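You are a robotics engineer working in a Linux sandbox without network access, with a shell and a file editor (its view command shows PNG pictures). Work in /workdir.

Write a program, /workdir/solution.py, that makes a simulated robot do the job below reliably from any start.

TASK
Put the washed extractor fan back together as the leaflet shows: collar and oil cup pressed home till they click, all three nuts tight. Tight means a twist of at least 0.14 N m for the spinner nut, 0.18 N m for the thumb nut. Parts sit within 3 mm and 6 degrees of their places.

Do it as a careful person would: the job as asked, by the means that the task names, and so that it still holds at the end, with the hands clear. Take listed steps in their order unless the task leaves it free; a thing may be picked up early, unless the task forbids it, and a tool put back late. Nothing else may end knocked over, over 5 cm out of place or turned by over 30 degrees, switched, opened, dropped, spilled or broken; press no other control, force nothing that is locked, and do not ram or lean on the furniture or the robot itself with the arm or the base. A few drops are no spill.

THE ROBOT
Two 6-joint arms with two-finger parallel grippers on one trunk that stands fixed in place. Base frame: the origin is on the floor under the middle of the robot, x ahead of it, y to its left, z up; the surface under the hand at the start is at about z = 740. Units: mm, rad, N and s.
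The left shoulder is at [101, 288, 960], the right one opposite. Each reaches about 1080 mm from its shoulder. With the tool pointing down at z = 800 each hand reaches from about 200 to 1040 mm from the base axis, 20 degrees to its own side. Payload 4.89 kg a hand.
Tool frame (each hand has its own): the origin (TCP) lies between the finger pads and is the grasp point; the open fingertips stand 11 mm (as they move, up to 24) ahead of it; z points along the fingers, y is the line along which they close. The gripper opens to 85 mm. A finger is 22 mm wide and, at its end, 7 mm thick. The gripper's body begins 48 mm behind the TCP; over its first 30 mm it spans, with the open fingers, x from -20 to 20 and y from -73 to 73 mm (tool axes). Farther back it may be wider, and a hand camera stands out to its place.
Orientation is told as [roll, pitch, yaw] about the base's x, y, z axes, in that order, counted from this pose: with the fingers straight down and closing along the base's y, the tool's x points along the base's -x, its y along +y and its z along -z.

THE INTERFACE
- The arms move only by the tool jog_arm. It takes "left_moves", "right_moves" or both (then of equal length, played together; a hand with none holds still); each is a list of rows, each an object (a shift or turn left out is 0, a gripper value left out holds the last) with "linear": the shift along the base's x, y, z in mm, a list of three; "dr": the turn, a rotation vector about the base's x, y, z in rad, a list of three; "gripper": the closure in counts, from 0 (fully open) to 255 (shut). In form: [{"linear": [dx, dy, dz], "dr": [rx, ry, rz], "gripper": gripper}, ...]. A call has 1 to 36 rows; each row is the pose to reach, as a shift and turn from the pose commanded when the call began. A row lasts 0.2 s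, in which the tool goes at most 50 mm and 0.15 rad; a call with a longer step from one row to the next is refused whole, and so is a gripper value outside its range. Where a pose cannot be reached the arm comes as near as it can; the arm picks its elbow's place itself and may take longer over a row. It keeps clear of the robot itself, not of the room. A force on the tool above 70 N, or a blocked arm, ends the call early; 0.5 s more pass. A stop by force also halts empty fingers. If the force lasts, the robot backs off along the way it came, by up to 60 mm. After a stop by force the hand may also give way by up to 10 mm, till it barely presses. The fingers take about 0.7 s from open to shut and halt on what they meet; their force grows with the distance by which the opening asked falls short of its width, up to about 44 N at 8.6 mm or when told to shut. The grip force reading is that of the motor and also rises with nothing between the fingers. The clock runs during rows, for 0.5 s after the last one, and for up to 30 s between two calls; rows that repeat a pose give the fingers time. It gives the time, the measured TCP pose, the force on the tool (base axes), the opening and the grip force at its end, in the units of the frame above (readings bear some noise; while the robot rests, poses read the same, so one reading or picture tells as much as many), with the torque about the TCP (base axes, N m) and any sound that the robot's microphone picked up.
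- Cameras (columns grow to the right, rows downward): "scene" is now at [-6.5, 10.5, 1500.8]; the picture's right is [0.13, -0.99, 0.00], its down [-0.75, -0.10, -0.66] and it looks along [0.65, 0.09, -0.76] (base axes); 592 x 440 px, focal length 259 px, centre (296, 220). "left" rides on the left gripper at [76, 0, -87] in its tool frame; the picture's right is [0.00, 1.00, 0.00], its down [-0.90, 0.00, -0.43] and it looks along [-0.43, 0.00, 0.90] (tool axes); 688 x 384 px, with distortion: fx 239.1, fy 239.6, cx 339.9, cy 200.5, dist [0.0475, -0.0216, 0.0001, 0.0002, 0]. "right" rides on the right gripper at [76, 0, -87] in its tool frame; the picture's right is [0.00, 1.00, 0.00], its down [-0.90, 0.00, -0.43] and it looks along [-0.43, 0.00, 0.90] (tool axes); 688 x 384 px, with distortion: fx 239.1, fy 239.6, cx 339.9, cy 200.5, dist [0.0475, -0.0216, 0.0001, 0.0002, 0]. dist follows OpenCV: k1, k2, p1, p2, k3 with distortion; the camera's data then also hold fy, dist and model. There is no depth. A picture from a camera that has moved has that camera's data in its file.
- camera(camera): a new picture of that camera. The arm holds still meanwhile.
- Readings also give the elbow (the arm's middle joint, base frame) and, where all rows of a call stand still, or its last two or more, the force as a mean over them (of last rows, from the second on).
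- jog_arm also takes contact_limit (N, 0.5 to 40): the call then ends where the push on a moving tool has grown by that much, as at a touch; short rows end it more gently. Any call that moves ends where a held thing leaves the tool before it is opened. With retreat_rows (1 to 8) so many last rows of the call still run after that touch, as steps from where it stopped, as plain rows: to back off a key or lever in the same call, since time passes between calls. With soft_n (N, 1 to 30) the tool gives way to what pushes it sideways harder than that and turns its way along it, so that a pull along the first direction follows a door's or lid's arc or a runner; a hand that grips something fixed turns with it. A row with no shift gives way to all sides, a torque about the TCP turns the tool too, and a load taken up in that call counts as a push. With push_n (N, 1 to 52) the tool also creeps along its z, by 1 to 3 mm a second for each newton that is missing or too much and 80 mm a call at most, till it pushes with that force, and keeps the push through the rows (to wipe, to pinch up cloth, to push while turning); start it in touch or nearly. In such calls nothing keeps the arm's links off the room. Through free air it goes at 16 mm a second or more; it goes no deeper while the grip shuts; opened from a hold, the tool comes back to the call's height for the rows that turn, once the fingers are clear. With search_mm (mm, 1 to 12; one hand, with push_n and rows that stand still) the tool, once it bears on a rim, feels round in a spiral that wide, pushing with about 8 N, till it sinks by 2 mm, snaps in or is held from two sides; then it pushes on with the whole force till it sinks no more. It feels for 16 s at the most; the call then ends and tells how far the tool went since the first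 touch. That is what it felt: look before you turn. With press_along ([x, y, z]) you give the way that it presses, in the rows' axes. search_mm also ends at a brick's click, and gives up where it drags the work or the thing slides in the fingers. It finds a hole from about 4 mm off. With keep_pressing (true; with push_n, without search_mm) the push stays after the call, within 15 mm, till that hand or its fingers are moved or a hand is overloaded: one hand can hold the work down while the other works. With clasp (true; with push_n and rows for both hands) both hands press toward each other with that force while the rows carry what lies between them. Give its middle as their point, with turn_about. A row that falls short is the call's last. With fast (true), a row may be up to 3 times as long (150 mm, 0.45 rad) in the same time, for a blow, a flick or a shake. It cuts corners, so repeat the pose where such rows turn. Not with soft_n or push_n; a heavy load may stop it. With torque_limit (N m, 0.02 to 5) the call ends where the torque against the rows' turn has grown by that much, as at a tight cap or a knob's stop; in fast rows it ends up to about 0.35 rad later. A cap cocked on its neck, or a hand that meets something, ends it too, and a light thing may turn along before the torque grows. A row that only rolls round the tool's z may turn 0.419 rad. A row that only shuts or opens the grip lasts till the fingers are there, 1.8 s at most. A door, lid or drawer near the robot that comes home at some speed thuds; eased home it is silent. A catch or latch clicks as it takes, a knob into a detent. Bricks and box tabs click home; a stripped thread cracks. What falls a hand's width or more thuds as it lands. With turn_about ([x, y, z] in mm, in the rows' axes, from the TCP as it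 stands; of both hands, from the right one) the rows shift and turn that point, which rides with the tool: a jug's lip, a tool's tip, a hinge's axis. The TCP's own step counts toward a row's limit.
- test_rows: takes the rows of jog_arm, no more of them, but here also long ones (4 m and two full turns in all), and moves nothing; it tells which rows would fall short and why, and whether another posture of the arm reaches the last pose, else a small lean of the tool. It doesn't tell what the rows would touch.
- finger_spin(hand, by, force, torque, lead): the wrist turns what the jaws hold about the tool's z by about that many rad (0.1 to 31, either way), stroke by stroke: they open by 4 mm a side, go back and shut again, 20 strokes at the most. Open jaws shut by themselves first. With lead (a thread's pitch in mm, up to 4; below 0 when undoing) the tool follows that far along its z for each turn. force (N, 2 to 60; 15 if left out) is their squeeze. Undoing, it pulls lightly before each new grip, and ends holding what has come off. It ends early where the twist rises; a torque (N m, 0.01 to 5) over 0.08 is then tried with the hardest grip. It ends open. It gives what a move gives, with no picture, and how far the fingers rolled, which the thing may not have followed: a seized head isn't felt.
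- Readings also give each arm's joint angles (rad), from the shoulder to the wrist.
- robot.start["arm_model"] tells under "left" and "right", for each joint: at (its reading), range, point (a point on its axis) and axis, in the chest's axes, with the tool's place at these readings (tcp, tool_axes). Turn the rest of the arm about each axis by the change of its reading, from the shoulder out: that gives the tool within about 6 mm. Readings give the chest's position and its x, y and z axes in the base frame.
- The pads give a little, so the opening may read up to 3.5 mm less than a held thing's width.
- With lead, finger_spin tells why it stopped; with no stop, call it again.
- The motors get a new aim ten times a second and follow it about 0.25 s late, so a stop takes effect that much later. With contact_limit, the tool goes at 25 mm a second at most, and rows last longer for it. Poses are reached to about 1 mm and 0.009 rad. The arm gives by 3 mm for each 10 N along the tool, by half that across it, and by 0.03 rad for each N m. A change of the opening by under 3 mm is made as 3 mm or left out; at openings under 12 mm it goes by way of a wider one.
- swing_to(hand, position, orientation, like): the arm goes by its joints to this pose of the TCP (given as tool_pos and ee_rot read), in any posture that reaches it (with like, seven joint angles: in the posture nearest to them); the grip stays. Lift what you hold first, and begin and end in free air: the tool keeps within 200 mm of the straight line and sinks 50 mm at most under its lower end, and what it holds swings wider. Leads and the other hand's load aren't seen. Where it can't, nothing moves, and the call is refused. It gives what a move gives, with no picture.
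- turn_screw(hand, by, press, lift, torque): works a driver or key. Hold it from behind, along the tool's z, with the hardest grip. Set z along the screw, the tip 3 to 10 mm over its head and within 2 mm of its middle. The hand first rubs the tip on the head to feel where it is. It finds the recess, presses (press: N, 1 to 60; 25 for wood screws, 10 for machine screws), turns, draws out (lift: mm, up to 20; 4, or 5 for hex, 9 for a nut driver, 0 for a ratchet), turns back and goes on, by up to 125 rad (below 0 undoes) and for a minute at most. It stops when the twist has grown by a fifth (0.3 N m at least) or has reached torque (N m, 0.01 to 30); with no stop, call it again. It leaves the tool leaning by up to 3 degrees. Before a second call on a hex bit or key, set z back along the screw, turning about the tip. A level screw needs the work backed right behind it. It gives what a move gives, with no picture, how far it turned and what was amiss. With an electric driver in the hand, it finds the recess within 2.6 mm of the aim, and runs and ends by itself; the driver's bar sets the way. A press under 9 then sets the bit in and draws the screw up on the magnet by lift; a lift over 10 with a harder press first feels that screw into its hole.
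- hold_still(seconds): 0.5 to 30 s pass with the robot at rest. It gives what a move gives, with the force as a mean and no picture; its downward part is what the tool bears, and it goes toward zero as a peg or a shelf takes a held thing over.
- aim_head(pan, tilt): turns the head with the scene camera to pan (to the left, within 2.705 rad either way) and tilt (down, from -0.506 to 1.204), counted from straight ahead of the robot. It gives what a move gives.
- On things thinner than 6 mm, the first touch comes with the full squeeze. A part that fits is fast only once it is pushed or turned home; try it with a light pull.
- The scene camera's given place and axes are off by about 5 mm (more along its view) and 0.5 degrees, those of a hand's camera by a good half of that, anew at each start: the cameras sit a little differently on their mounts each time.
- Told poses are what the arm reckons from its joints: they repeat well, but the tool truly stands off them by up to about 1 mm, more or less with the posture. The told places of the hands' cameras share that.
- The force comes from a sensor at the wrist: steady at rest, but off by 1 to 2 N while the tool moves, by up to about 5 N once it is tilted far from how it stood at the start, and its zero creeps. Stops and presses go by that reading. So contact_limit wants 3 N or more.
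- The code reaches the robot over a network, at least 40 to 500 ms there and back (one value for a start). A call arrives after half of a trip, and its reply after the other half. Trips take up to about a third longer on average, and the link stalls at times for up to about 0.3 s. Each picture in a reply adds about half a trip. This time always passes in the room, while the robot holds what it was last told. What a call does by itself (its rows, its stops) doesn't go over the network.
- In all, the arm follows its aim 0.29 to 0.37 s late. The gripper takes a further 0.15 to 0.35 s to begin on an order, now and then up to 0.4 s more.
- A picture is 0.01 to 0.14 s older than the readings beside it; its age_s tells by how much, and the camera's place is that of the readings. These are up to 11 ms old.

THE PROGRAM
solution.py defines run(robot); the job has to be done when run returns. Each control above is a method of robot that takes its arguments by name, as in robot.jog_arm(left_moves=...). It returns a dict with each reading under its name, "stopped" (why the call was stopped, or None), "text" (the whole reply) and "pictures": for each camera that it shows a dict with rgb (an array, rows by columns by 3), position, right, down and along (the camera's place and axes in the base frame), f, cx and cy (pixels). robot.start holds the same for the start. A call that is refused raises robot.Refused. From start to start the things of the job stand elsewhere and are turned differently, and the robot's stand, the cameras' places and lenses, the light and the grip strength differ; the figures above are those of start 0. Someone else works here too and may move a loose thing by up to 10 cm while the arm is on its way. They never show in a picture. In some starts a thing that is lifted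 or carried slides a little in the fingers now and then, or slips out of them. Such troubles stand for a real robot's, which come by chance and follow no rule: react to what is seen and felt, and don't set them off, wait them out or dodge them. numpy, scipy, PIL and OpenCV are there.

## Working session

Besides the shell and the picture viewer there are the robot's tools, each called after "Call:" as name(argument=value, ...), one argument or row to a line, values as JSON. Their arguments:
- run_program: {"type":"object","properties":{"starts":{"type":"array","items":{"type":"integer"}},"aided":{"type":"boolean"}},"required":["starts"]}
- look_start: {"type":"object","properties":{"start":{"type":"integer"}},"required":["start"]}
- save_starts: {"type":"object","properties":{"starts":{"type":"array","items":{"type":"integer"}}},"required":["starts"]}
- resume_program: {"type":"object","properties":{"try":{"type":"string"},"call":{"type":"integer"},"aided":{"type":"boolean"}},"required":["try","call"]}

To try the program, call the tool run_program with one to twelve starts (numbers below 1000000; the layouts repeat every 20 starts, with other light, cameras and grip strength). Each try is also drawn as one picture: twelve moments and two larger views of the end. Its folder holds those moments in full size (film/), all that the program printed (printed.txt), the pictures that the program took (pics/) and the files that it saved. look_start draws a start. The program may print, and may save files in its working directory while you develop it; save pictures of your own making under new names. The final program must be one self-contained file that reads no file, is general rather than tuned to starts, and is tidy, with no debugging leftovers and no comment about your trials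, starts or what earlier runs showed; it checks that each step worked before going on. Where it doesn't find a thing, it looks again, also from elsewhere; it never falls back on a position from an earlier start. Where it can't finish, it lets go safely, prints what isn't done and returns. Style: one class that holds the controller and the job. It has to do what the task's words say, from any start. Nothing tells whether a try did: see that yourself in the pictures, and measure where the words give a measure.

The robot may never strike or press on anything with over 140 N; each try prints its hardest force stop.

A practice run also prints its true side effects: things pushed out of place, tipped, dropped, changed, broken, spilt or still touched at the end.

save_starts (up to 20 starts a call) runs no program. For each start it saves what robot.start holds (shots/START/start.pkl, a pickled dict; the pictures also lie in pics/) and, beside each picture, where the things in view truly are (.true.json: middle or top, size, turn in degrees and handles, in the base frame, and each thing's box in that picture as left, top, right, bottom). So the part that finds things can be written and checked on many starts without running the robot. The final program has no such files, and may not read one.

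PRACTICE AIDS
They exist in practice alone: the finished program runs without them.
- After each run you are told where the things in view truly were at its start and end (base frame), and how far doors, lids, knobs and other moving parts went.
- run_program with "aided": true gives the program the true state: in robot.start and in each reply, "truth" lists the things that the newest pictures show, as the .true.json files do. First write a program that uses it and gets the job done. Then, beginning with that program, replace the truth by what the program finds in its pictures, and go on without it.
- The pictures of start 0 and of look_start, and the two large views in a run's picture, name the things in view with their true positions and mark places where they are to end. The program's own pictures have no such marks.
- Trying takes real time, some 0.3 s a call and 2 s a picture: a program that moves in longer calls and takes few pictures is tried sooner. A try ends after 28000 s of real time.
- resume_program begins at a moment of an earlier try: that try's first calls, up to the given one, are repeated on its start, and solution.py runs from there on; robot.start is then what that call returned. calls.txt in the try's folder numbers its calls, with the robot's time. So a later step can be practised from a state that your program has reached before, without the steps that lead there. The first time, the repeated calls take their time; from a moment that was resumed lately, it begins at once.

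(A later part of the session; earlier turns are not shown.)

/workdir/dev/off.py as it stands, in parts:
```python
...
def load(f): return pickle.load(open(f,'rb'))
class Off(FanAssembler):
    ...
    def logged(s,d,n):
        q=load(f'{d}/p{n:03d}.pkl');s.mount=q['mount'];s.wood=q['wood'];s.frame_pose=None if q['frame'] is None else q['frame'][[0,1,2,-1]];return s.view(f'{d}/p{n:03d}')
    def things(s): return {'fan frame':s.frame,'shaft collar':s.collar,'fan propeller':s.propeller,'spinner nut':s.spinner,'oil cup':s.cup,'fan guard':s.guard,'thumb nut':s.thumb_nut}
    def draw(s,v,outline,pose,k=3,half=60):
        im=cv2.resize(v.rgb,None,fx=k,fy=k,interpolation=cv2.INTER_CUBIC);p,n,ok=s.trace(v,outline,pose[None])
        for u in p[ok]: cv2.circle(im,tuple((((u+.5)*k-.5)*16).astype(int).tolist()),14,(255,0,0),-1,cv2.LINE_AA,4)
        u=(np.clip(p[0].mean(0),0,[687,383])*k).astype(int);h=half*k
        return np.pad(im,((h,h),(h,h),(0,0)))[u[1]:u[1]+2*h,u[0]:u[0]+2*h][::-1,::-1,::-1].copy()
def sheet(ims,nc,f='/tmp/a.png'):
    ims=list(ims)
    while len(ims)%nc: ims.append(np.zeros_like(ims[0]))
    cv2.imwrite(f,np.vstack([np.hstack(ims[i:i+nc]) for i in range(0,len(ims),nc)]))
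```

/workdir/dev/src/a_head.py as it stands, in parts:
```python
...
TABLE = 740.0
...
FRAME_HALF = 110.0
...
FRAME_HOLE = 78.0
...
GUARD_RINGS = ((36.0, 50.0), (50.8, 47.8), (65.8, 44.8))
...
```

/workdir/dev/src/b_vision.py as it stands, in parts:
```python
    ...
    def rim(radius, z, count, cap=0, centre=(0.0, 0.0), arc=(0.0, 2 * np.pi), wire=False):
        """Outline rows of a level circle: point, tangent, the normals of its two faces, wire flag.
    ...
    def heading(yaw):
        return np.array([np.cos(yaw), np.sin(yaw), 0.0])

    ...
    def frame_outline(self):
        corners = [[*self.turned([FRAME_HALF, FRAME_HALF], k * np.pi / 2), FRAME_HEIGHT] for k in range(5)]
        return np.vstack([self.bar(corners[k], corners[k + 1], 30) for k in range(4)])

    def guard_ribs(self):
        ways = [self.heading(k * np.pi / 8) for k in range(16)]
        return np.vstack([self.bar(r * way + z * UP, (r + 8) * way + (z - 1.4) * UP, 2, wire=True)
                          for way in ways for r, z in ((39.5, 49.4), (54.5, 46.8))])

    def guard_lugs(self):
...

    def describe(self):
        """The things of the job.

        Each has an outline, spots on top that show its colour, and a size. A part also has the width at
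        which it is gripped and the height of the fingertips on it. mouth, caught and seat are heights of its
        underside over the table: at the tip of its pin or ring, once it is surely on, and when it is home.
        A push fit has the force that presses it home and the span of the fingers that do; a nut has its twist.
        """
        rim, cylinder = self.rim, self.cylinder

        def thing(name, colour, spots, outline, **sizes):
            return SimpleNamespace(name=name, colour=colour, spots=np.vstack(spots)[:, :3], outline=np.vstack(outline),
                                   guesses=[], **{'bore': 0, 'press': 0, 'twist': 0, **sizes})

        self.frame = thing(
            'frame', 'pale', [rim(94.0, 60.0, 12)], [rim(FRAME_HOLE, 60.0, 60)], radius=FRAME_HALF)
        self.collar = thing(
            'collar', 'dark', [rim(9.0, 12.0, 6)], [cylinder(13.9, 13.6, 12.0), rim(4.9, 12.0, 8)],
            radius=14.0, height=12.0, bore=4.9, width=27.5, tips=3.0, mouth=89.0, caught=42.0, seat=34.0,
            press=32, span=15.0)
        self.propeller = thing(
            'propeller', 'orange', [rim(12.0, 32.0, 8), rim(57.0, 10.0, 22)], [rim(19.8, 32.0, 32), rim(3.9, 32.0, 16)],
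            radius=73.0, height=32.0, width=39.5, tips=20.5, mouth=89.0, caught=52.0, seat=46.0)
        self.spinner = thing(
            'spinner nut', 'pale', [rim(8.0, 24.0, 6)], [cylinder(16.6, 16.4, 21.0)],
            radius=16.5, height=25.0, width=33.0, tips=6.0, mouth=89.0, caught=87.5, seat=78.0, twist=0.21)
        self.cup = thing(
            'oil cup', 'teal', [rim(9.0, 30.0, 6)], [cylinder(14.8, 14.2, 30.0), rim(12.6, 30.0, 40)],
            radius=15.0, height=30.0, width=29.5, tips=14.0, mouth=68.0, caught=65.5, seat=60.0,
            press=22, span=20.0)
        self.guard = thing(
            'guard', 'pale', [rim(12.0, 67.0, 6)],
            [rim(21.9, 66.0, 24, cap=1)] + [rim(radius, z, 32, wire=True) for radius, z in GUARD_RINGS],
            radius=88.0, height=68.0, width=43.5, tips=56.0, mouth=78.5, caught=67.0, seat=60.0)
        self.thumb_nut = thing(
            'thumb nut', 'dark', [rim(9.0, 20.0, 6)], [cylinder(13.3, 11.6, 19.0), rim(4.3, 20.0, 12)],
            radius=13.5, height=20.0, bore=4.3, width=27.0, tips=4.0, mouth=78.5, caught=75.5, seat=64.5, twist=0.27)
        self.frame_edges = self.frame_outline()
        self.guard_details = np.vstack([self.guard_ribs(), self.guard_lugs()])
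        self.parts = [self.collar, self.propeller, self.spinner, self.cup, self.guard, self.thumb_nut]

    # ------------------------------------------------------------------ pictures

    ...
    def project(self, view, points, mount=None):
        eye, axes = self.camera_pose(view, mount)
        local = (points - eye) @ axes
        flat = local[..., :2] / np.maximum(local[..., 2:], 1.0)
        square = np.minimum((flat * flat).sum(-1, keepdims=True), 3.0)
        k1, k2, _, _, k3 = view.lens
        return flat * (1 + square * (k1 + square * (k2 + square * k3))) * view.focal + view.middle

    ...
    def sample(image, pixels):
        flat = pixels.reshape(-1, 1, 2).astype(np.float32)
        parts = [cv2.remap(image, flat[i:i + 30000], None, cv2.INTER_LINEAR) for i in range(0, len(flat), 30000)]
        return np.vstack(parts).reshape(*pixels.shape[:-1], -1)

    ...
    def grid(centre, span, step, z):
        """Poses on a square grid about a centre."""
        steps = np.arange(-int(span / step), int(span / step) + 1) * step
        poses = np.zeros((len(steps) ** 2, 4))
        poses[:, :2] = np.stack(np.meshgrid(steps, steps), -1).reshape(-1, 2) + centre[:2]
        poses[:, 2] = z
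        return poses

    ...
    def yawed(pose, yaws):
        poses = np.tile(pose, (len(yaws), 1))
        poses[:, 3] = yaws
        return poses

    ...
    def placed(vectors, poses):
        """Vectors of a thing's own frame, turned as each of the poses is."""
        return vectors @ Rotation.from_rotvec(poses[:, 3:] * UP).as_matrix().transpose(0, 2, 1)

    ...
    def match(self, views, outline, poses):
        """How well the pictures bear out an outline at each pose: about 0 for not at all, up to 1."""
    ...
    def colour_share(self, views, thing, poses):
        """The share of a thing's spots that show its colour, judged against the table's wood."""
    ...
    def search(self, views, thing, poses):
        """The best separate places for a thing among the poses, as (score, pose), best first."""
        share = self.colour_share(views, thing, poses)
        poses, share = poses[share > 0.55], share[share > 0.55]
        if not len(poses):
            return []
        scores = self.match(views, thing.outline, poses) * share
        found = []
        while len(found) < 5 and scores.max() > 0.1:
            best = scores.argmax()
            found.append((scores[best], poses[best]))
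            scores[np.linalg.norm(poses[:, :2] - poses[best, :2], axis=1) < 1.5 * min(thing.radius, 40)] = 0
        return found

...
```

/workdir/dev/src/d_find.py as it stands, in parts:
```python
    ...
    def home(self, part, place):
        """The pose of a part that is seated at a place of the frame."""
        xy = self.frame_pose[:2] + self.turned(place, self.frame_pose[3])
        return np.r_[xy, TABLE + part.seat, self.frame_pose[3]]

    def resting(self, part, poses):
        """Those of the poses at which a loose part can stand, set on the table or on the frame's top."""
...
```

```bash
cd /workdir/dev; cat > t15.py <<'E'
from off import *
import re,collections
o=Off();T=o.things();inv={p.name:n for n,p in T.items()}
R=collections.defaultdict(list)
for d in sorted(glob.glob('../runs/01[68]_*')):
  for f in sorted(glob.glob(d+'/p???.pkl'))[:80]:
    n=int(f[-7:-4]);q=load(f)
    ts=[t for t in q['truth'] if t['name']=='fan propeller']
    if not ts: continue
    t=ts[0];v=o.logged(d,n);P=np.r_[t['centre'][:2],t['foot_top_z'][0],0]
    if np.hypot(*(P[:2]-v.tcp[:2]))>130 or v.tcp[2]<P[2]+75: continue
    if P[2]>745 and any(u['name']=='fan guard' and np.hypot(*(P[:2]-u['centre'][:2]))<30 for u in q['truth']): continue
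    row=[]
    for sp in ([(12,32,8),(57,10,22)],[(12,32,8)],[(30,14,16)],[(40,12,22)],[(50,12,22)],[(57,10,22)],[(12,32,6),(40,12,16),(52,12,16)]):
        o.propeller.spots=np.vstack([o.rim(*s) for s in sp])[:,:3]
        row.append(o.colour_share([v],o.propeller,P[None])[0])
    R[P[2]>745].append(row)
for k,v in R.items():
    v=np.array(v);print(k,len(v));print(np.percentile(v,[0,5,50,100],axis=0))
E
python t15.py
```

```text
False 30
[[0.4  0.   0.75 0.64 0.41 0.41 0.53]
 [0.43 0.   0.75 0.66 0.58 0.47 0.55]
 [0.77 1.   0.88 0.86 0.8  0.68 0.79]
 [0.87 1.   1.   1.   0.95 0.82 0.97]]
True 128
[[0.33 0.   0.   0.   0.38 0.45 0.26]
 [0.47 0.   0.   0.25 0.53 0.68 0.31]
 [0.67 0.   0.69 0.86 0.91 0.87 0.74]
 [1.   1.   1.   1.   1.   1.   1.  ]]
```

```bash
cd /workdir/dev; cp -r src src_v3; python - <<'E'
import re
def sub(f,a,b,n=1):
    s=open(f).read(); assert s.count(a)>=1,(f,a); open(f,'w').write(s.replace(a,b) if n==0 else s.replace(a,b,n))
V='src/b_vision.py';F='src/d_find.py';J='src/e_job.py';A='src/a_head.py';C='src/c_arms.py'
s=open(V).read()
i=s.index('    def describe(self):');j=s.index('    # ------------------------------------------------------------------ pictures')
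s=s[:i]+'''    def describe(self):
        """The things of the job.

        Each has an outline, spots that show its colour, a size and the least match at which it counts as seen.
        A part also has the width at which it is gripped and the height of the fingertips on it. mouth, caught
        and seat are heights of its underside over the table: at the tip of its pin or ring, once it is surely
        on, and when it is home. A push fit has the force that presses it home and the span of the fingers
        that do; a nut has its twist. A part that can topple has a round body (radius, from and to which
        height) and the tilts at which it comes to rest.
        """
        rim, cylinder = self.rim, self.cylinder

        def thing(name, colour, spots, outline, **sizes):
            usual = dict(least=0.3, bore=0, press=0, twist=0, tilts=(), tilt=0.0, yaws=[0.0], dropped=False, guesses=[])
            return SimpleNamespace(name=name, colour=colour, spots=np.vstack(spots)[:, :3], outline=np.vstack(outline),
                                   **{**usual, **sizes})

        self.frame = thing(
            'frame', 'pale', [rim(94.0, 60.0, 12)], [rim(FRAME_HOLE, 60.0, 60)], radius=FRAME_HALF)
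        self.collar = thing(
            'collar', 'dark', [rim(9.0, 12.0, 6)], [cylinder(13.9, 13.6, 12.0), rim(4.9, 12.0, 8)],
            radius=14.0, height=12.0, bore=4.9, width=27.5, tips=3.0, mouth=89.0, caught=42.0, seat=34.0,
            press=32, span=15.0)
        self.propeller = thing(
            'propeller', 'orange', [rim(radius, 12.0, 14) for radius in (32.0, 42.0, 52.0)],
            [rim(19.8, 32.0, 32), rim(3.9, 32.0, 16)],
            radius=73.0, height=32.0, least=0.36, width=39.5, tips=20.5, mouth=89.0, caught=52.0, seat=46.0)
        self.spinner = thing(
            'spinner nut', 'pale', [rim(8.0, 24.0, 6)], [cylinder(16.6, 16.4, 21.0)],
            radius=16.5, height=25.0, width=33.0, tips=6.0, mouth=89.0, caught=87.5, seat=78.0,
            twist=0.21, body=(16.5, 0.0, 23.0), tilts=(0, 90))
        self.cup = thing(
            'oil cup', 'teal', [rim(9.0, 30.0, 6)], [cylinder(14.8, 14.2, 30.0), rim(12.6, 30.0, 40)],
            radius=15.0, height=30.0, least=0.36, width=29.5, tips=14.0, mouth=68.0, caught=65.5, seat=60.0,
            press=22, span=20.0, body=(14.7, 0.0, 30.0), tilts=(0, 90))
        self.guard = thing(
            'guard', 'pale', [rim(12.0, 67.0, 6)],
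            [rim(21.9, 66.0, 24, cap=1)] + [rim(radius, z, 32, wire=True) for radius, z in GUARD_RINGS],
            radius=88.0, height=68.0, least=0.36, width=43.5, tips=56.0, mouth=78.5, caught=67.0, seat=60.0)
        self.thumb_nut = thing(
            'thumb nut', 'dark', [rim(9.0, 20.0, 6)], [cylinder(13.3, 11.6, 19.0), rim(4.3, 20.0, 12)],
            radius=13.5, height=20.0, bore=4.3, width=27.0, tips=4.0, mouth=78.5, caught=75.5, seat=64.5,
            twist=0.27, body=(13.0, 6.5, 20.0), tilts=(0, 54, 90))
        self.frame_edges = self.frame_outline()
        self.guard_details = np.vstack([self.guard_ribs(), self.guard_lugs()])
        self.parts = [self.collar, self.propeller, self.spinner, self.cup, self.guard, self.thumb_nut]

    def posture(self, part, tilt):
        """A dropped part as it rests with its axis tilted toward its yaw. At no tilt either end may be up."""
        radius, low, high = part.body
        half = (high - low) / 2
        middle = radius * np.sin(tilt) + half * np.cos(tilt) if tilt else low + half
        outline = self.cylinder(radius, radius, 2 * half)
        outline[:, 2] -= half
        outline[:, :12] = Rotation.from_rotvec([0, tilt, 0]).apply(outline[:, :12].reshape(-1, 3)).reshape(-1, 12)
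        outline[:, 2] += middle
        lying = dict(tilt=tilt, yaws=np.radians(np.arange(0, 360, 10)), height=2 * middle, tips=middle - 6, bore=0,
                     spots=self.rim(7.0, middle + 5, 6)[:, :3])
        return SimpleNamespace(**{**vars(part), 'outline': outline, **(lying if tilt else {})})

    def postures(self, part):
        """The shapes in which a part is to be expected."""
        return [self.posture(part, np.radians(tilt)) for tilt in part.tilts if part.dropped] or [part]

'''+s[j:]
open(V,'w').write(s)
sub(V,'''        poses, share = poses[share > 0.55], share[share > 0.55]
        if not len(poses):
            return []
''','''        poses, share = (np.repeat(a[share > 0.55], len(thing.yaws), 0) for a in (poses, share))
        if not len(poses):
            return []
        poses[:, 3] = np.resize(thing.yaws, len(poses))
''')
E
cat > t16.py <<'E'
from off import *
import re
o=Off();ims=[]
T=o.things()
for p in o.parts: p.dropped=True
for d in sys.argv[2:]:
  d='../runs/'+d
  for l in open(d+'/log.txt'):
    if l.startswith('SHOT') and re.search(sys.argv[1],l):
        n=int(l.split()[-1]);v=o.logged(d,n)
        if not v.truth: continue
        t=min(v.truth,key=lambda t:np.hypot(*(t['centre'][:2]-v.tcp[:2])))
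        part=T[t['name']]
        if not getattr(part,'tilts',0): continue
        out='';t0=time.time();best=[]
        for sh in o.postures(part):
            f=o.search([v],sh,o.resting(part,o.grid(np.array(t['centre'],float),40,1.25,TABLE)))
            if f: out+=' | %d: %.2f %s %d'%(np.degrees(sh.tilt),f[0][0],(f[0][1][:2]-t['centre'][:2]).round(1),np.degrees(f[0][1][3]));best.append((f[0][0],sh,f[0][1]))
        b=max(best,key=lambda b:b[0]);tt=t['tilt']%180
        print(d[-6:],n,l.split("'")[-2],t['name'],t['tilt'],out,'' if abs(np.degrees(b[1].tilt)-min(tt,180-tt))<8 else 'WRONG','%.1fs'%(time.time()-t0))
        ims.append(cv2.resize(o.draw(v,b[1].outline,b[2],k=4,half=28),(150,150)))
sheet(ims,13)
E
python t16.py "top" 020_start5 020_start9 019_start4 019_start9
```

```text
start5 15 top0 oil cup 90  | 0: 0.50 [-1.2  0. ] 0 | 90: 0.65 [1.2 0. ] 119  0.9s
start5 16 top oil cup 90  | 0: 0.58 [2.5 1.2] 0 | 90: 0.68 [1.2 0. ] 119  0.9s
start5 19 top0 oil cup 180  | 0: 0.74 [1.2 1.2] 0 | 90: 0.56 [1.2 2.5] 350  0.8s
start5 20 top oil cup 180  | 0: 0.73 [1.2 1.2] 0 | 90: 0.50 [5.  1.2] 90  0.8s
start5 23 top0 oil cup 90  | 0: 0.46 [ 0.  -2.5] 0 | 90: 0.61 [1.2 1.2] 119  0.8s
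start5 24 top oil cup 90  | 0: 0.50 [3.8 1.2] 0 | 90: 0.64 [1.2 1.2] 119  0.8s
start5 27 top0 oil cup 0  | 0: 0.61 [2.5 1.2] 0 | 90: 0.49 [1.2 1.2] 350  0.7s
start5 32 top0 spinner nut 90  | 0: 0.46 [3.8 0. ] 0 | 90: 0.66 [1.2 2.5] 119  0.7s
start5 33 top spinner nut 90  | 0: 0.53 [1.2 2.5] 0 | 90: 0.60 [1.2 2.5] 290  0.7s
start5 36 top0 spinner nut 180  | 0: 0.66 [2.5 1.2] 0 | 90: 0.55 [2.5 1.2] 190  0.8s
start5 37 top spinner nut 180  | 0: 0.70 [2.5 0. ] 0 | 90: 0.50 [1.2 1.2] 300  2.0s
start5 40 top0 spinner nut 90  | 0: 0.45 [ 5.  -1.2] 0 | 90: 0.70 [2.5 0. ] 300  0.7s
start5 41 top spinner nut 90  | 0: 0.53 [2.5 0. ] 0 | 90: 0.69 [ 2.5 -1.2] 300  0.7s
start5 44 top0 spinner nut 0  | 0: 0.65 [1.2 0. ] 0 | 90: 0.55 [1.2 0. ] 350  0.7s
start5 69 top0 thumb nut 90  | 0: 0.55 [1.2 1.2] 0 | 54: 0.59 [1.2 1.2] 90 | 90: 0.53 [-2.5  1.2] 0 WRONG 0.5s
start5 70 top thumb nut 90  | 0: 0.54 [1.2 1.2] 0 | 54: 0.57 [0.  1.2] 190 | 90: 0.51 [1.2 3.8] 250 WRONG 0.6s
start5 73 top0 thumb nut 180  | 0: 0.66 [-3.8  0. ] 0 | 54: 0.67 [-3.8  0. ] 170 | 90: 0.50 [2.5 1.2] 29 WRONG 0.6s
start5 74 top thumb nut 180  | 0: 0.65 [-1.2 -2.5] 0 | 54: 0.65 [-2.5 -1.2] 230 | 90: 0.50 [0.  3.8] 230 WRONG 0.5s
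start5 77 top0 thumb nut 90  | 0: 0.52 [-1.2  0. ] 0 | 54: 0.53 [0. 0.] 160 | 90: 0.50 [-1.2 -2.5] 59 WRONG 0.4s
start5 78 top thumb nut 90  | 0: 0.56 [0. 0.] 0 | 54: 0.60 [0. 0.] 320 | 90: 0.56 [-1.2 -1.2] 59 WRONG 0.5s
start5 81 top0 thumb nut 0  | 0: 0.60 [-1.2  0. ] 0 | 54: 0.60 [-1.2  0. ] 190 | 90: 0.50 [1.2 1.2] 170 WRONG 0.6s
start9 15 top0 oil cup 90  | 0: 0.51 [-2.5  0. ] 0 | 90: 0.64 [1.2 0. ] 110  0.8s
start9 16 top oil cup 90  | 0: 0.57 [2.5 1.2] 0 | 90: 0.63 [1.2 0. ] 119  0.8s
start9 19 top0 oil cup 180  | 0: 0.72 [0.  2.5] 0 | 90: 0.56 [-2.5  2.5] 350  0.7s
start9 20 top oil cup 180  | 0: 0.73 [1.2 2.5] 0 | 90: 0.53 [1.2 3.8] 300  0.8s
start9 23 top0 oil cup 90  | 0: 0.47 [-1.2  0. ] 0 | 90: 0.61 [1.2 2.5] 119  0.9s
start9 24 top oil cup 90  | 0: 0.56 [1.2 0. ] 0 | 90: 0.65 [0.  2.5] 119  0.9s
start9 27 top0 oil cup 0  | 0: 0.61 [2.5 2.5] 0 | 90: 0.53 [1.2 2.5] 0  0.7s
start9 32 top0 spinner nut 90  | 0: 0.45 [0. 5.] 0 | 90: 0.69 [1.2 2.5] 300  0.7s
start9 33 top spinner nut 90  | 0: 0.54 [0.  3.8] 0 | 90: 0.65 [0.  2.5] 300  0.7s
start9 36 top0 spinner nut 180  | 0: 0.71 [2.5 1.2] 0 | 90: 0.58 [2.5 1.2] 0  0.9s
start9 37 top spinner nut 180  | 0: 0.73 [2.5 1.2] 0 | 90: 0.55 [1.2 0. ] 280  0.9s
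start9 40 top0 spinner nut 90  | 0: 0.49 [1.2 1.2] 0 | 90: 0.69 [2.5 0. ] 300  0.8s
start9 41 top spinner nut 90  | 0: 0.55 [2.5 1.2] 0 | 90: 0.65 [2.5 0. ] 300  0.8s
start9 44 top0 spinner nut 0  | 0: 0.67 [0. 0.] 0 | 90: 0.55 [ 0.  -1.2] 0  0.8s
start9 66 top0 thumb nut 54  | 0: 0.55 [-1.2  0. ] 0 | 54: 0.60 [-1.2  1.2] 190 | 90: 0.49 [-5.  0.] 350  0.7s
start9 67 top thumb nut 54  | 0: 0.53 [-1.2  1.2] 0 | 54: 0.59 [-1.2  1.2] 210 | 90: 0.50 [-1.2  2.5] 260  0.7s
start9 70 top0 thumb nut 90  | 0: 0.48 [-1.2  1.2] 0 | 54: 0.51 [-5.  0.] 190 | 90: 0.48 [-3.8 -1.2] 29 WRONG 0.5s
start9 71 top thumb nut 90  | 0: 0.56 [0.  1.2] 0 | 54: 0.61 [-1.2  1.2] 190 | 90: 0.54 [-1.2  3.8] 270 WRONG 0.7s
start4 15 top0 thumb nut 54  | 0: 0.58 [-1.2 -2.5] 0 | 54: 0.61 [ 0.  -2.5] 190 | 90: 0.45 [ 2.5 -3.8] 170  0.8s
start4 16 top thumb nut 54  | 0: 0.47 [-1.2 -2.5] 0 | 54: 0.54 [-1.2 -3.8] 270 | 90: 0.53 [ 0.  -3.8] 280  0.7s
start4 19 top0 thumb nut 90  | 0: 0.47 [ 0.  -1.2] 0 | 54: 0.52 [-1.2 -2.5] 280 | 90: 0.48 [ 1.2 -3.8] 100 WRONG 0.6s
start4 20 top thumb nut 90  | 0: 0.55 [ 0.  -1.2] 0 | 54: 0.56 [ 0.  -1.2] 160 | 90: 0.53 [-1.2 -3.8] 270 WRONG 0.7s
start4 23 top0 thumb nut 180  | 0: 0.64 [-3.8 -2.5] 0 | 54: 0.63 [-3.8 -1.2] 210 | 90: 0.48 [ 0.  -6.2] 330  0.7s
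start4 24 top thumb nut 180  | 0: 0.66 [-1.2  1.2] 0 | 54: 0.65 [-1.2  1.2] 50 | 90: 0.49 [-3.8 -2.5] 250  0.7s
start4 27 top0 thumb nut 90  | 0: 0.47 [-2.5 -1.2] 0 | 54: 0.50 [ 1.2 -1.2] 310 | 90: 0.46 [ 1.2 -1.2] 140 WRONG 0.6s
start9 15 top0 thumb nut 54  | 0: 0.56 [1.2 2.5] 0 | 54: 0.58 [0.  1.2] 200 | 90: 0.46 [3.8 2.5] 330  0.7s
start9 16 top thumb nut 54  | 0: 0.51 [1.2 2.5] 0 | 54: 0.55 [1.2 2.5] 80 | 90: 0.49 [2.5 0. ] 130  0.7s
start9 19 top0 thumb nut 90  | 0: 0.48 [0.  1.2] 0 | 54: 0.58 [0.  1.2] 290 | 90: 0.48 [3.8 0. ] 119 WRONG 0.7s
start9 20 top thumb nut 90  | 0: 0.51 [1.2 2.5] 0 | 54: 0.56 [1.2 1.2] 170 | 90: 0.52 [2.5 0. ] 300 WRONG 0.7s
```

```bash
cd /workdir/dev; cat > t17.py <<'E'
from off import *
import re,collections
o=Off();ims=[]
def shape(tilt,boss,r=13.0,rb=8.5,lo=6.5):
    half=(20-lo)/2
    rows=o.cylinder(r,r,2*half);rows[:,2]-=half
    if boss:
        b=o.cylinder(rb,rb,lo)[32:];b[:,2]-=half+lo;rows=np.vstack([rows,b])
    mid=r*np.sin(tilt)+half*abs(np.cos(tilt)) if tilt else lo+half
    rows[:,:12]=Rotation.from_rotvec([0,tilt,0]).apply(rows[:,:12].reshape(-1,3)).reshape(-1,12);rows[:,2]+=mid
    return rows
for d in ('020_start5','020_start9','019_start4','019_start9'):
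  d='../runs/'+d;G=collections.defaultdict(dict)
  for l in open(d+'/log.txt'):
    if l.startswith('SHOT') and 'thumb' in l: G[l.split(',')[1]][l.split("'")[-2]]=int(l.split()[-1])
  for k,g in G.items():
    vs=[o.logged(d,g[x]) for x in sys.argv[1:] if x in g]
    v=vs[0]
    if not v.truth: continue
    t=min(v.truth,key=lambda t:np.hypot(*(t['centre'][:2]-v.tcp[:2])));out=''
    for tilt in (0,54,90,180):
        P=o.grid(np.array(t['centre'],float),7,0.7,TABLE)
        if tilt%180: P=np.repeat(P,36,0);P[:,3]=np.resize(np.radians(np.arange(0,360,10)),len(P))
        sh=shape(np.radians(tilt),tilt>0);s=o.match(vs,sh,P);out+=' | %d: %.2f %3d'%(tilt,s.max(),np.degrees(P[s.argmax(),3]))
        if tilt==t['tilt']: ims+=[cv2.resize(o.draw(u,sh,P[s.argmax()],k=5,half=25),(150,150)) for u in vs]
    print(d[-10:],k,len(vs),t['tilt'],out)
sheet(ims,12)
E
python t17.py top0 top; python t17.py top0 top mid
```

```text
020_start5  0 2 90  | 0: 0.58   0 | 54: 0.55  70 | 90: 0.52  59 | 180: 0.48   0
020_start5  1 2 180  | 0: 0.66   0 | 54: 0.66 200 | 90: 0.54 230 | 180: 0.67   0
020_start5  2 2 90  | 0: 0.58   0 | 54: 0.57 239 | 90: 0.60 239 | 180: 0.52   0
020_start5  3 1 0  | 0: 0.60   0 | 54: 0.58 210 | 90: 0.52  20 | 180: 0.50   0
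020_start9  0 2 54  | 0: 0.58   0 | 54: 0.60 200 | 90: 0.45  29 | 180: 0.46   0
020_start9  1 2 90  | 0: 0.54   0 | 54: 0.55 190 | 90: 0.60  90 | 180: 0.50   0
019_start4  0 2 54  | 0: 0.57   0 | 54: 0.59 270 | 90: 0.45 170 | 180: 0.46   0
019_start4  1 2 90  | 0: 0.54   0 | 54: 0.54 170 | 90: 0.56 270 | 180: 0.49   0
019_start4  2 2 180  | 0: 0.64   0 | 54: 0.63 140 | 90: 0.49 150 | 180: 0.66   0
019_start4  3 1 90  | 0: 0.48   0 | 54: 0.50 130 | 90: 0.54 119 | 180: 0.44   0
019_start9  0 2 54  | 0: 0.56   0 | 54: 0.61 310 | 90: 0.50 320 | 180: 0.47   0
019_start9  1 2 90  | 0: 0.52   0 | 54: 0.57 190 | 90: 0.54 300 | 180: 0.49   0
020_start5  0 3 90  | 0: 0.56   0 | 54: 0.54 180 | 90: 0.54  59 | 180: 0.45   0
020_start5  1 3 180  | 0: 0.66   0 | 54: 0.63 210 | 90: 0.51  50 | 180: 0.66   0
020_start5  2 3 90  | 0: 0.60   0 | 54: 0.58 239 | 90: 0.62 239 | 180: 0.54   0
020_start5  3 1 0  | 0: 0.60   0 | 54: 0.58 210 | 90: 0.52  20 | 180: 0.50   0
020_start9  0 3 54  | 0: 0.52   0 | 54: 0.57  90 | 90: 0.43 190 | 180: 0.44   0
020_start9  1 3 90  | 0: 0.53   0 | 54: 0.53 200 | 90: 0.56  90 | 180: 0.47   0
019_start4  0 3 54  | 0: 0.51   0 | 54: 0.58 270 | 90: 0.44 180 | 180: 0.43   0
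019_start4  1 3 90  | 0: 0.54   0 | 54: 0.53 170 | 90: 0.56 270 | 180: 0.46   0
019_start4  2 3 180  | 0: 0.63   0 | 54: 0.61 140 | 90: 0.50 130 | 180: 0.67   0
019_start4  3 1 90  | 0: 0.48   0 | 54: 0.50 130 | 90: 0.54 119 | 180: 0.44   0
019_start9  0 3 54  | 0: 0.51   0 | 54: 0.59 310 | 90: 0.47 320 | 180: 0.41   0
019_start9  1 3 90  | 0: 0.40   0 | 54: 0.43 190 | 90: 0.41 300 | 180: 0.37   0
```

View /tmp/a.png

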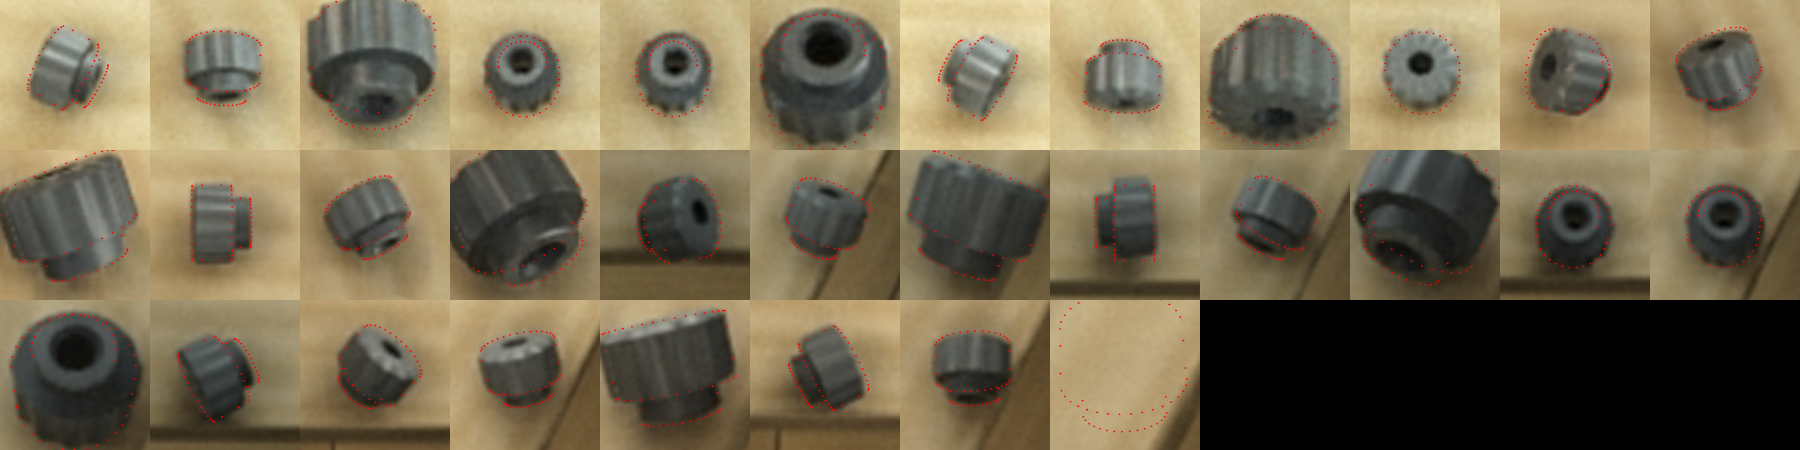

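```bash
cd /workdir/dev; cat > t18.py <<'E'
from off import *
import re,collections
o=Off();ims=[]
PROF={'thumb nut':([(8.5,-13.25),(13.0,-6.75),(13.0,6.75)],(0,54,90,180)),'oil cup':([(14.4,-15),(14.8,15)],(0,90)),'spinner nut':([(16.5,-12),(16.5,8),(12,12.5)],(0,90,180))}
WAYS=np.array([o.heading(a)[:2] for a in np.arange(36)*np.pi/18]).T
def blob(v,c):
    u=o.project(v,c);g=np.stack(np.meshgrid(*[np.arange(-40,40,.33)]*2),-1)+u
    red,green,blue=np.moveaxis(o.sample(v.smooth,g)-o.wood[v.hand],-1,0)
    ch=blue-red;core=np.median(ch[100:140,100:140]);bg=np.percentile(ch,20)
    n,lab=cv2.connectedComponents((ch>(core+bg)/2).astype(np.uint8))
    k=np.bincount(lab[100:140,100:140].ravel(),minlength=2)[1:].argmax()+1
    ims.append(cv2.resize(np.dstack([(lab==k)*255,np.clip(ch*255,0,255),np.clip(ch*255,0,255)]).astype(np.uint8),(150,150))[::-1,::-1])
    return (g[lab==k]@WAYS).max(0)
for d in ('020_start5','020_start9','019_start4','019_start9'):
  d='../runs/'+d;G=collections.defaultdict(dict)
  for l in open(d+'/log.txt'):
    if l.startswith('SHOT') and 'collar' not in l: G[l.split(',')[0][7:]+l.split(',')[1]][l.split("'")[-2]]=int(l.split()[-1])
  for k,g in G.items():
    vs=[o.logged(d,g[x]) for x in sys.argv[1:] if x in g]
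    if not vs or not vs[0].truth: continue
    v=vs[0]
    t=min(v.truth,key=lambda t:np.hypot(*(t['centre'][:2]-v.tcp[:2])));out=''
    if t['name'] not in PROF: continue
    prof,tilts=PROF[t['name']];c=np.array(t['centre'],float)
    H=[blob(v,c) for v in vs];best=[]
    for tilt in tilts:
        pts=Rotation.from_rotvec([0,np.radians(tilt),0]).apply(np.vstack([o.rim(r,z,24)[:,:3] for r,z in prof]));pts[:,2]-=pts[:,2].min()
        P=o.yawed(np.r_[c[:2],TABLE,0],np.radians(np.arange(0,360,5)))
        X=o.placed(pts,P)+P[:,None,:3]
        s=np.sqrt(sum((abs(np.fft.rfft(h-(o.project(v,X)@WAYS).max(1))[:,2:8]/18)**2).sum(1) for v,h in zip(vs,H))/len(vs))
        out+=' | %d: %.2f %3d'%(tilt,s.min(),np.degrees(P[s.argmin(),3]));best.append((s.min(),tilt))
    print(d[-10:],k,len(vs),t['tilt'],out,'' if min(best)[1]%180==t['tilt']%180 else 'WRONG')
sheet(ims,13)
E
python t18.py top0 top
```

```text
020_start5 oil cup' 0 2 90  | 0: 2.19  85 | 90: 0.48 119 
020_start5 oil cup' 1 2 180  | 0: 0.50 235 | 90: 2.08 335 
020_start5 oil cup' 2 2 90  | 0: 1.98  85 | 90: 0.61 115 
020_start5 oil cup' 3 1 0  | 0: 1.54  25 | 90: 2.07 335 
020_start5 spinner nut' 0 2 90  | 0: 2.60  10 | 90: 0.89 295 | 180: 2.60 115 
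020_start5 spinner nut' 1 2 180  | 0: 0.64   0 | 90: 1.47 135 | 180: 0.65 315 
020_start5 spinner nut' 2 2 90  | 0: 2.14  10 | 90: 0.71 115 | 180: 2.15 310 
020_start5 spinner nut' 3 1 0  | 0: 0.62   5 | 90: 1.41 185 | 180: 0.63 170 
020_start5 thumb nut' 0 2 90  | 0: 1.39 170 | 54: 0.98  75 | 90: 0.73  65 | 180: 1.38 215 
020_start5 thumb nut' 1 2 180  | 0: 0.71  85 | 54: 0.71 235 | 90: 1.05 210 | 180: 0.70 160 
020_start5 thumb nut' 2 2 90  | 0: 1.54 235 | 54: 1.29 155 | 90: 0.70 239 | 180: 1.54 160 
020_start5 thumb nut' 3 1 0  | 0: 0.87 175 | 54: 0.51 220 | 90: 0.97  25 | 180: 0.85  85 WRONG
020_start9 oil cup' 0 2 90  | 0: 2.12  50 | 90: 0.44 295 
020_start9 oil cup' 1 2 180  | 0: 0.45 325 | 90: 2.19 340 
020_start9 oil cup' 2 2 90  | 0: 2.02 250 | 90: 0.61 300 
020_start9 oil cup' 3 1 0  | 0: 1.60 210 | 90: 2.06 305 
020_start9 spinner nut' 0 2 90  | 0: 2.72 205 | 90: 0.87 300 | 180: 2.73 295 
020_start9 spinner nut' 1 2 180  | 0: 0.66 119 | 90: 1.52 165 | 180: 0.67 165 
020_start9 spinner nut' 2 2 90  | 0: 2.24  10 | 90: 0.81 115 | 180: 2.25 210 
020_start9 spinner nut' 3 1 0  | 0: 0.49 195 | 90: 1.39 175 | 180: 0.50 315 
020_start9 thumb nut' 0 2 54  | 0: 1.22 300 | 54: 0.62  85 | 90: 0.99  75 | 180: 1.21 195 
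020_start9 thumb nut' 1 2 90  | 0: 1.39 185 | 54: 1.25 190 | 90: 0.67  90 | 180: 1.39  50 
019_start4 thumb nut' 0 2 54  | 0: 1.15 130 | 54: 0.53 275 | 90: 0.92 285 | 180: 1.14 295 
019_start4 thumb nut' 1 2 90  | 0: 1.38  80 | 54: 1.16 180 | 90: 0.78 275 | 180: 1.38 305 
019_start4 thumb nut' 2 2 180  | 0: 0.53 285 | 54: 0.51 180 | 90: 1.24 345 | 180: 0.52 239 WRONG
019_start4 thumb nut' 3 1 90  | 0: 1.59 260 | 54: 1.58 195 | 90: 0.93 115 | 180: 1.59  20 
019_start9 thumb nut' 0 2 54  | 0: 1.43 275 | 54: 0.66 310 | 90: 0.95 315 | 180: 1.42  20 
019_start9 thumb nut' 1 2 90  | 0: 1.44  20 | 54: 1.08 295 | 90: 0.84 295 | 180: 1.44 250 
```

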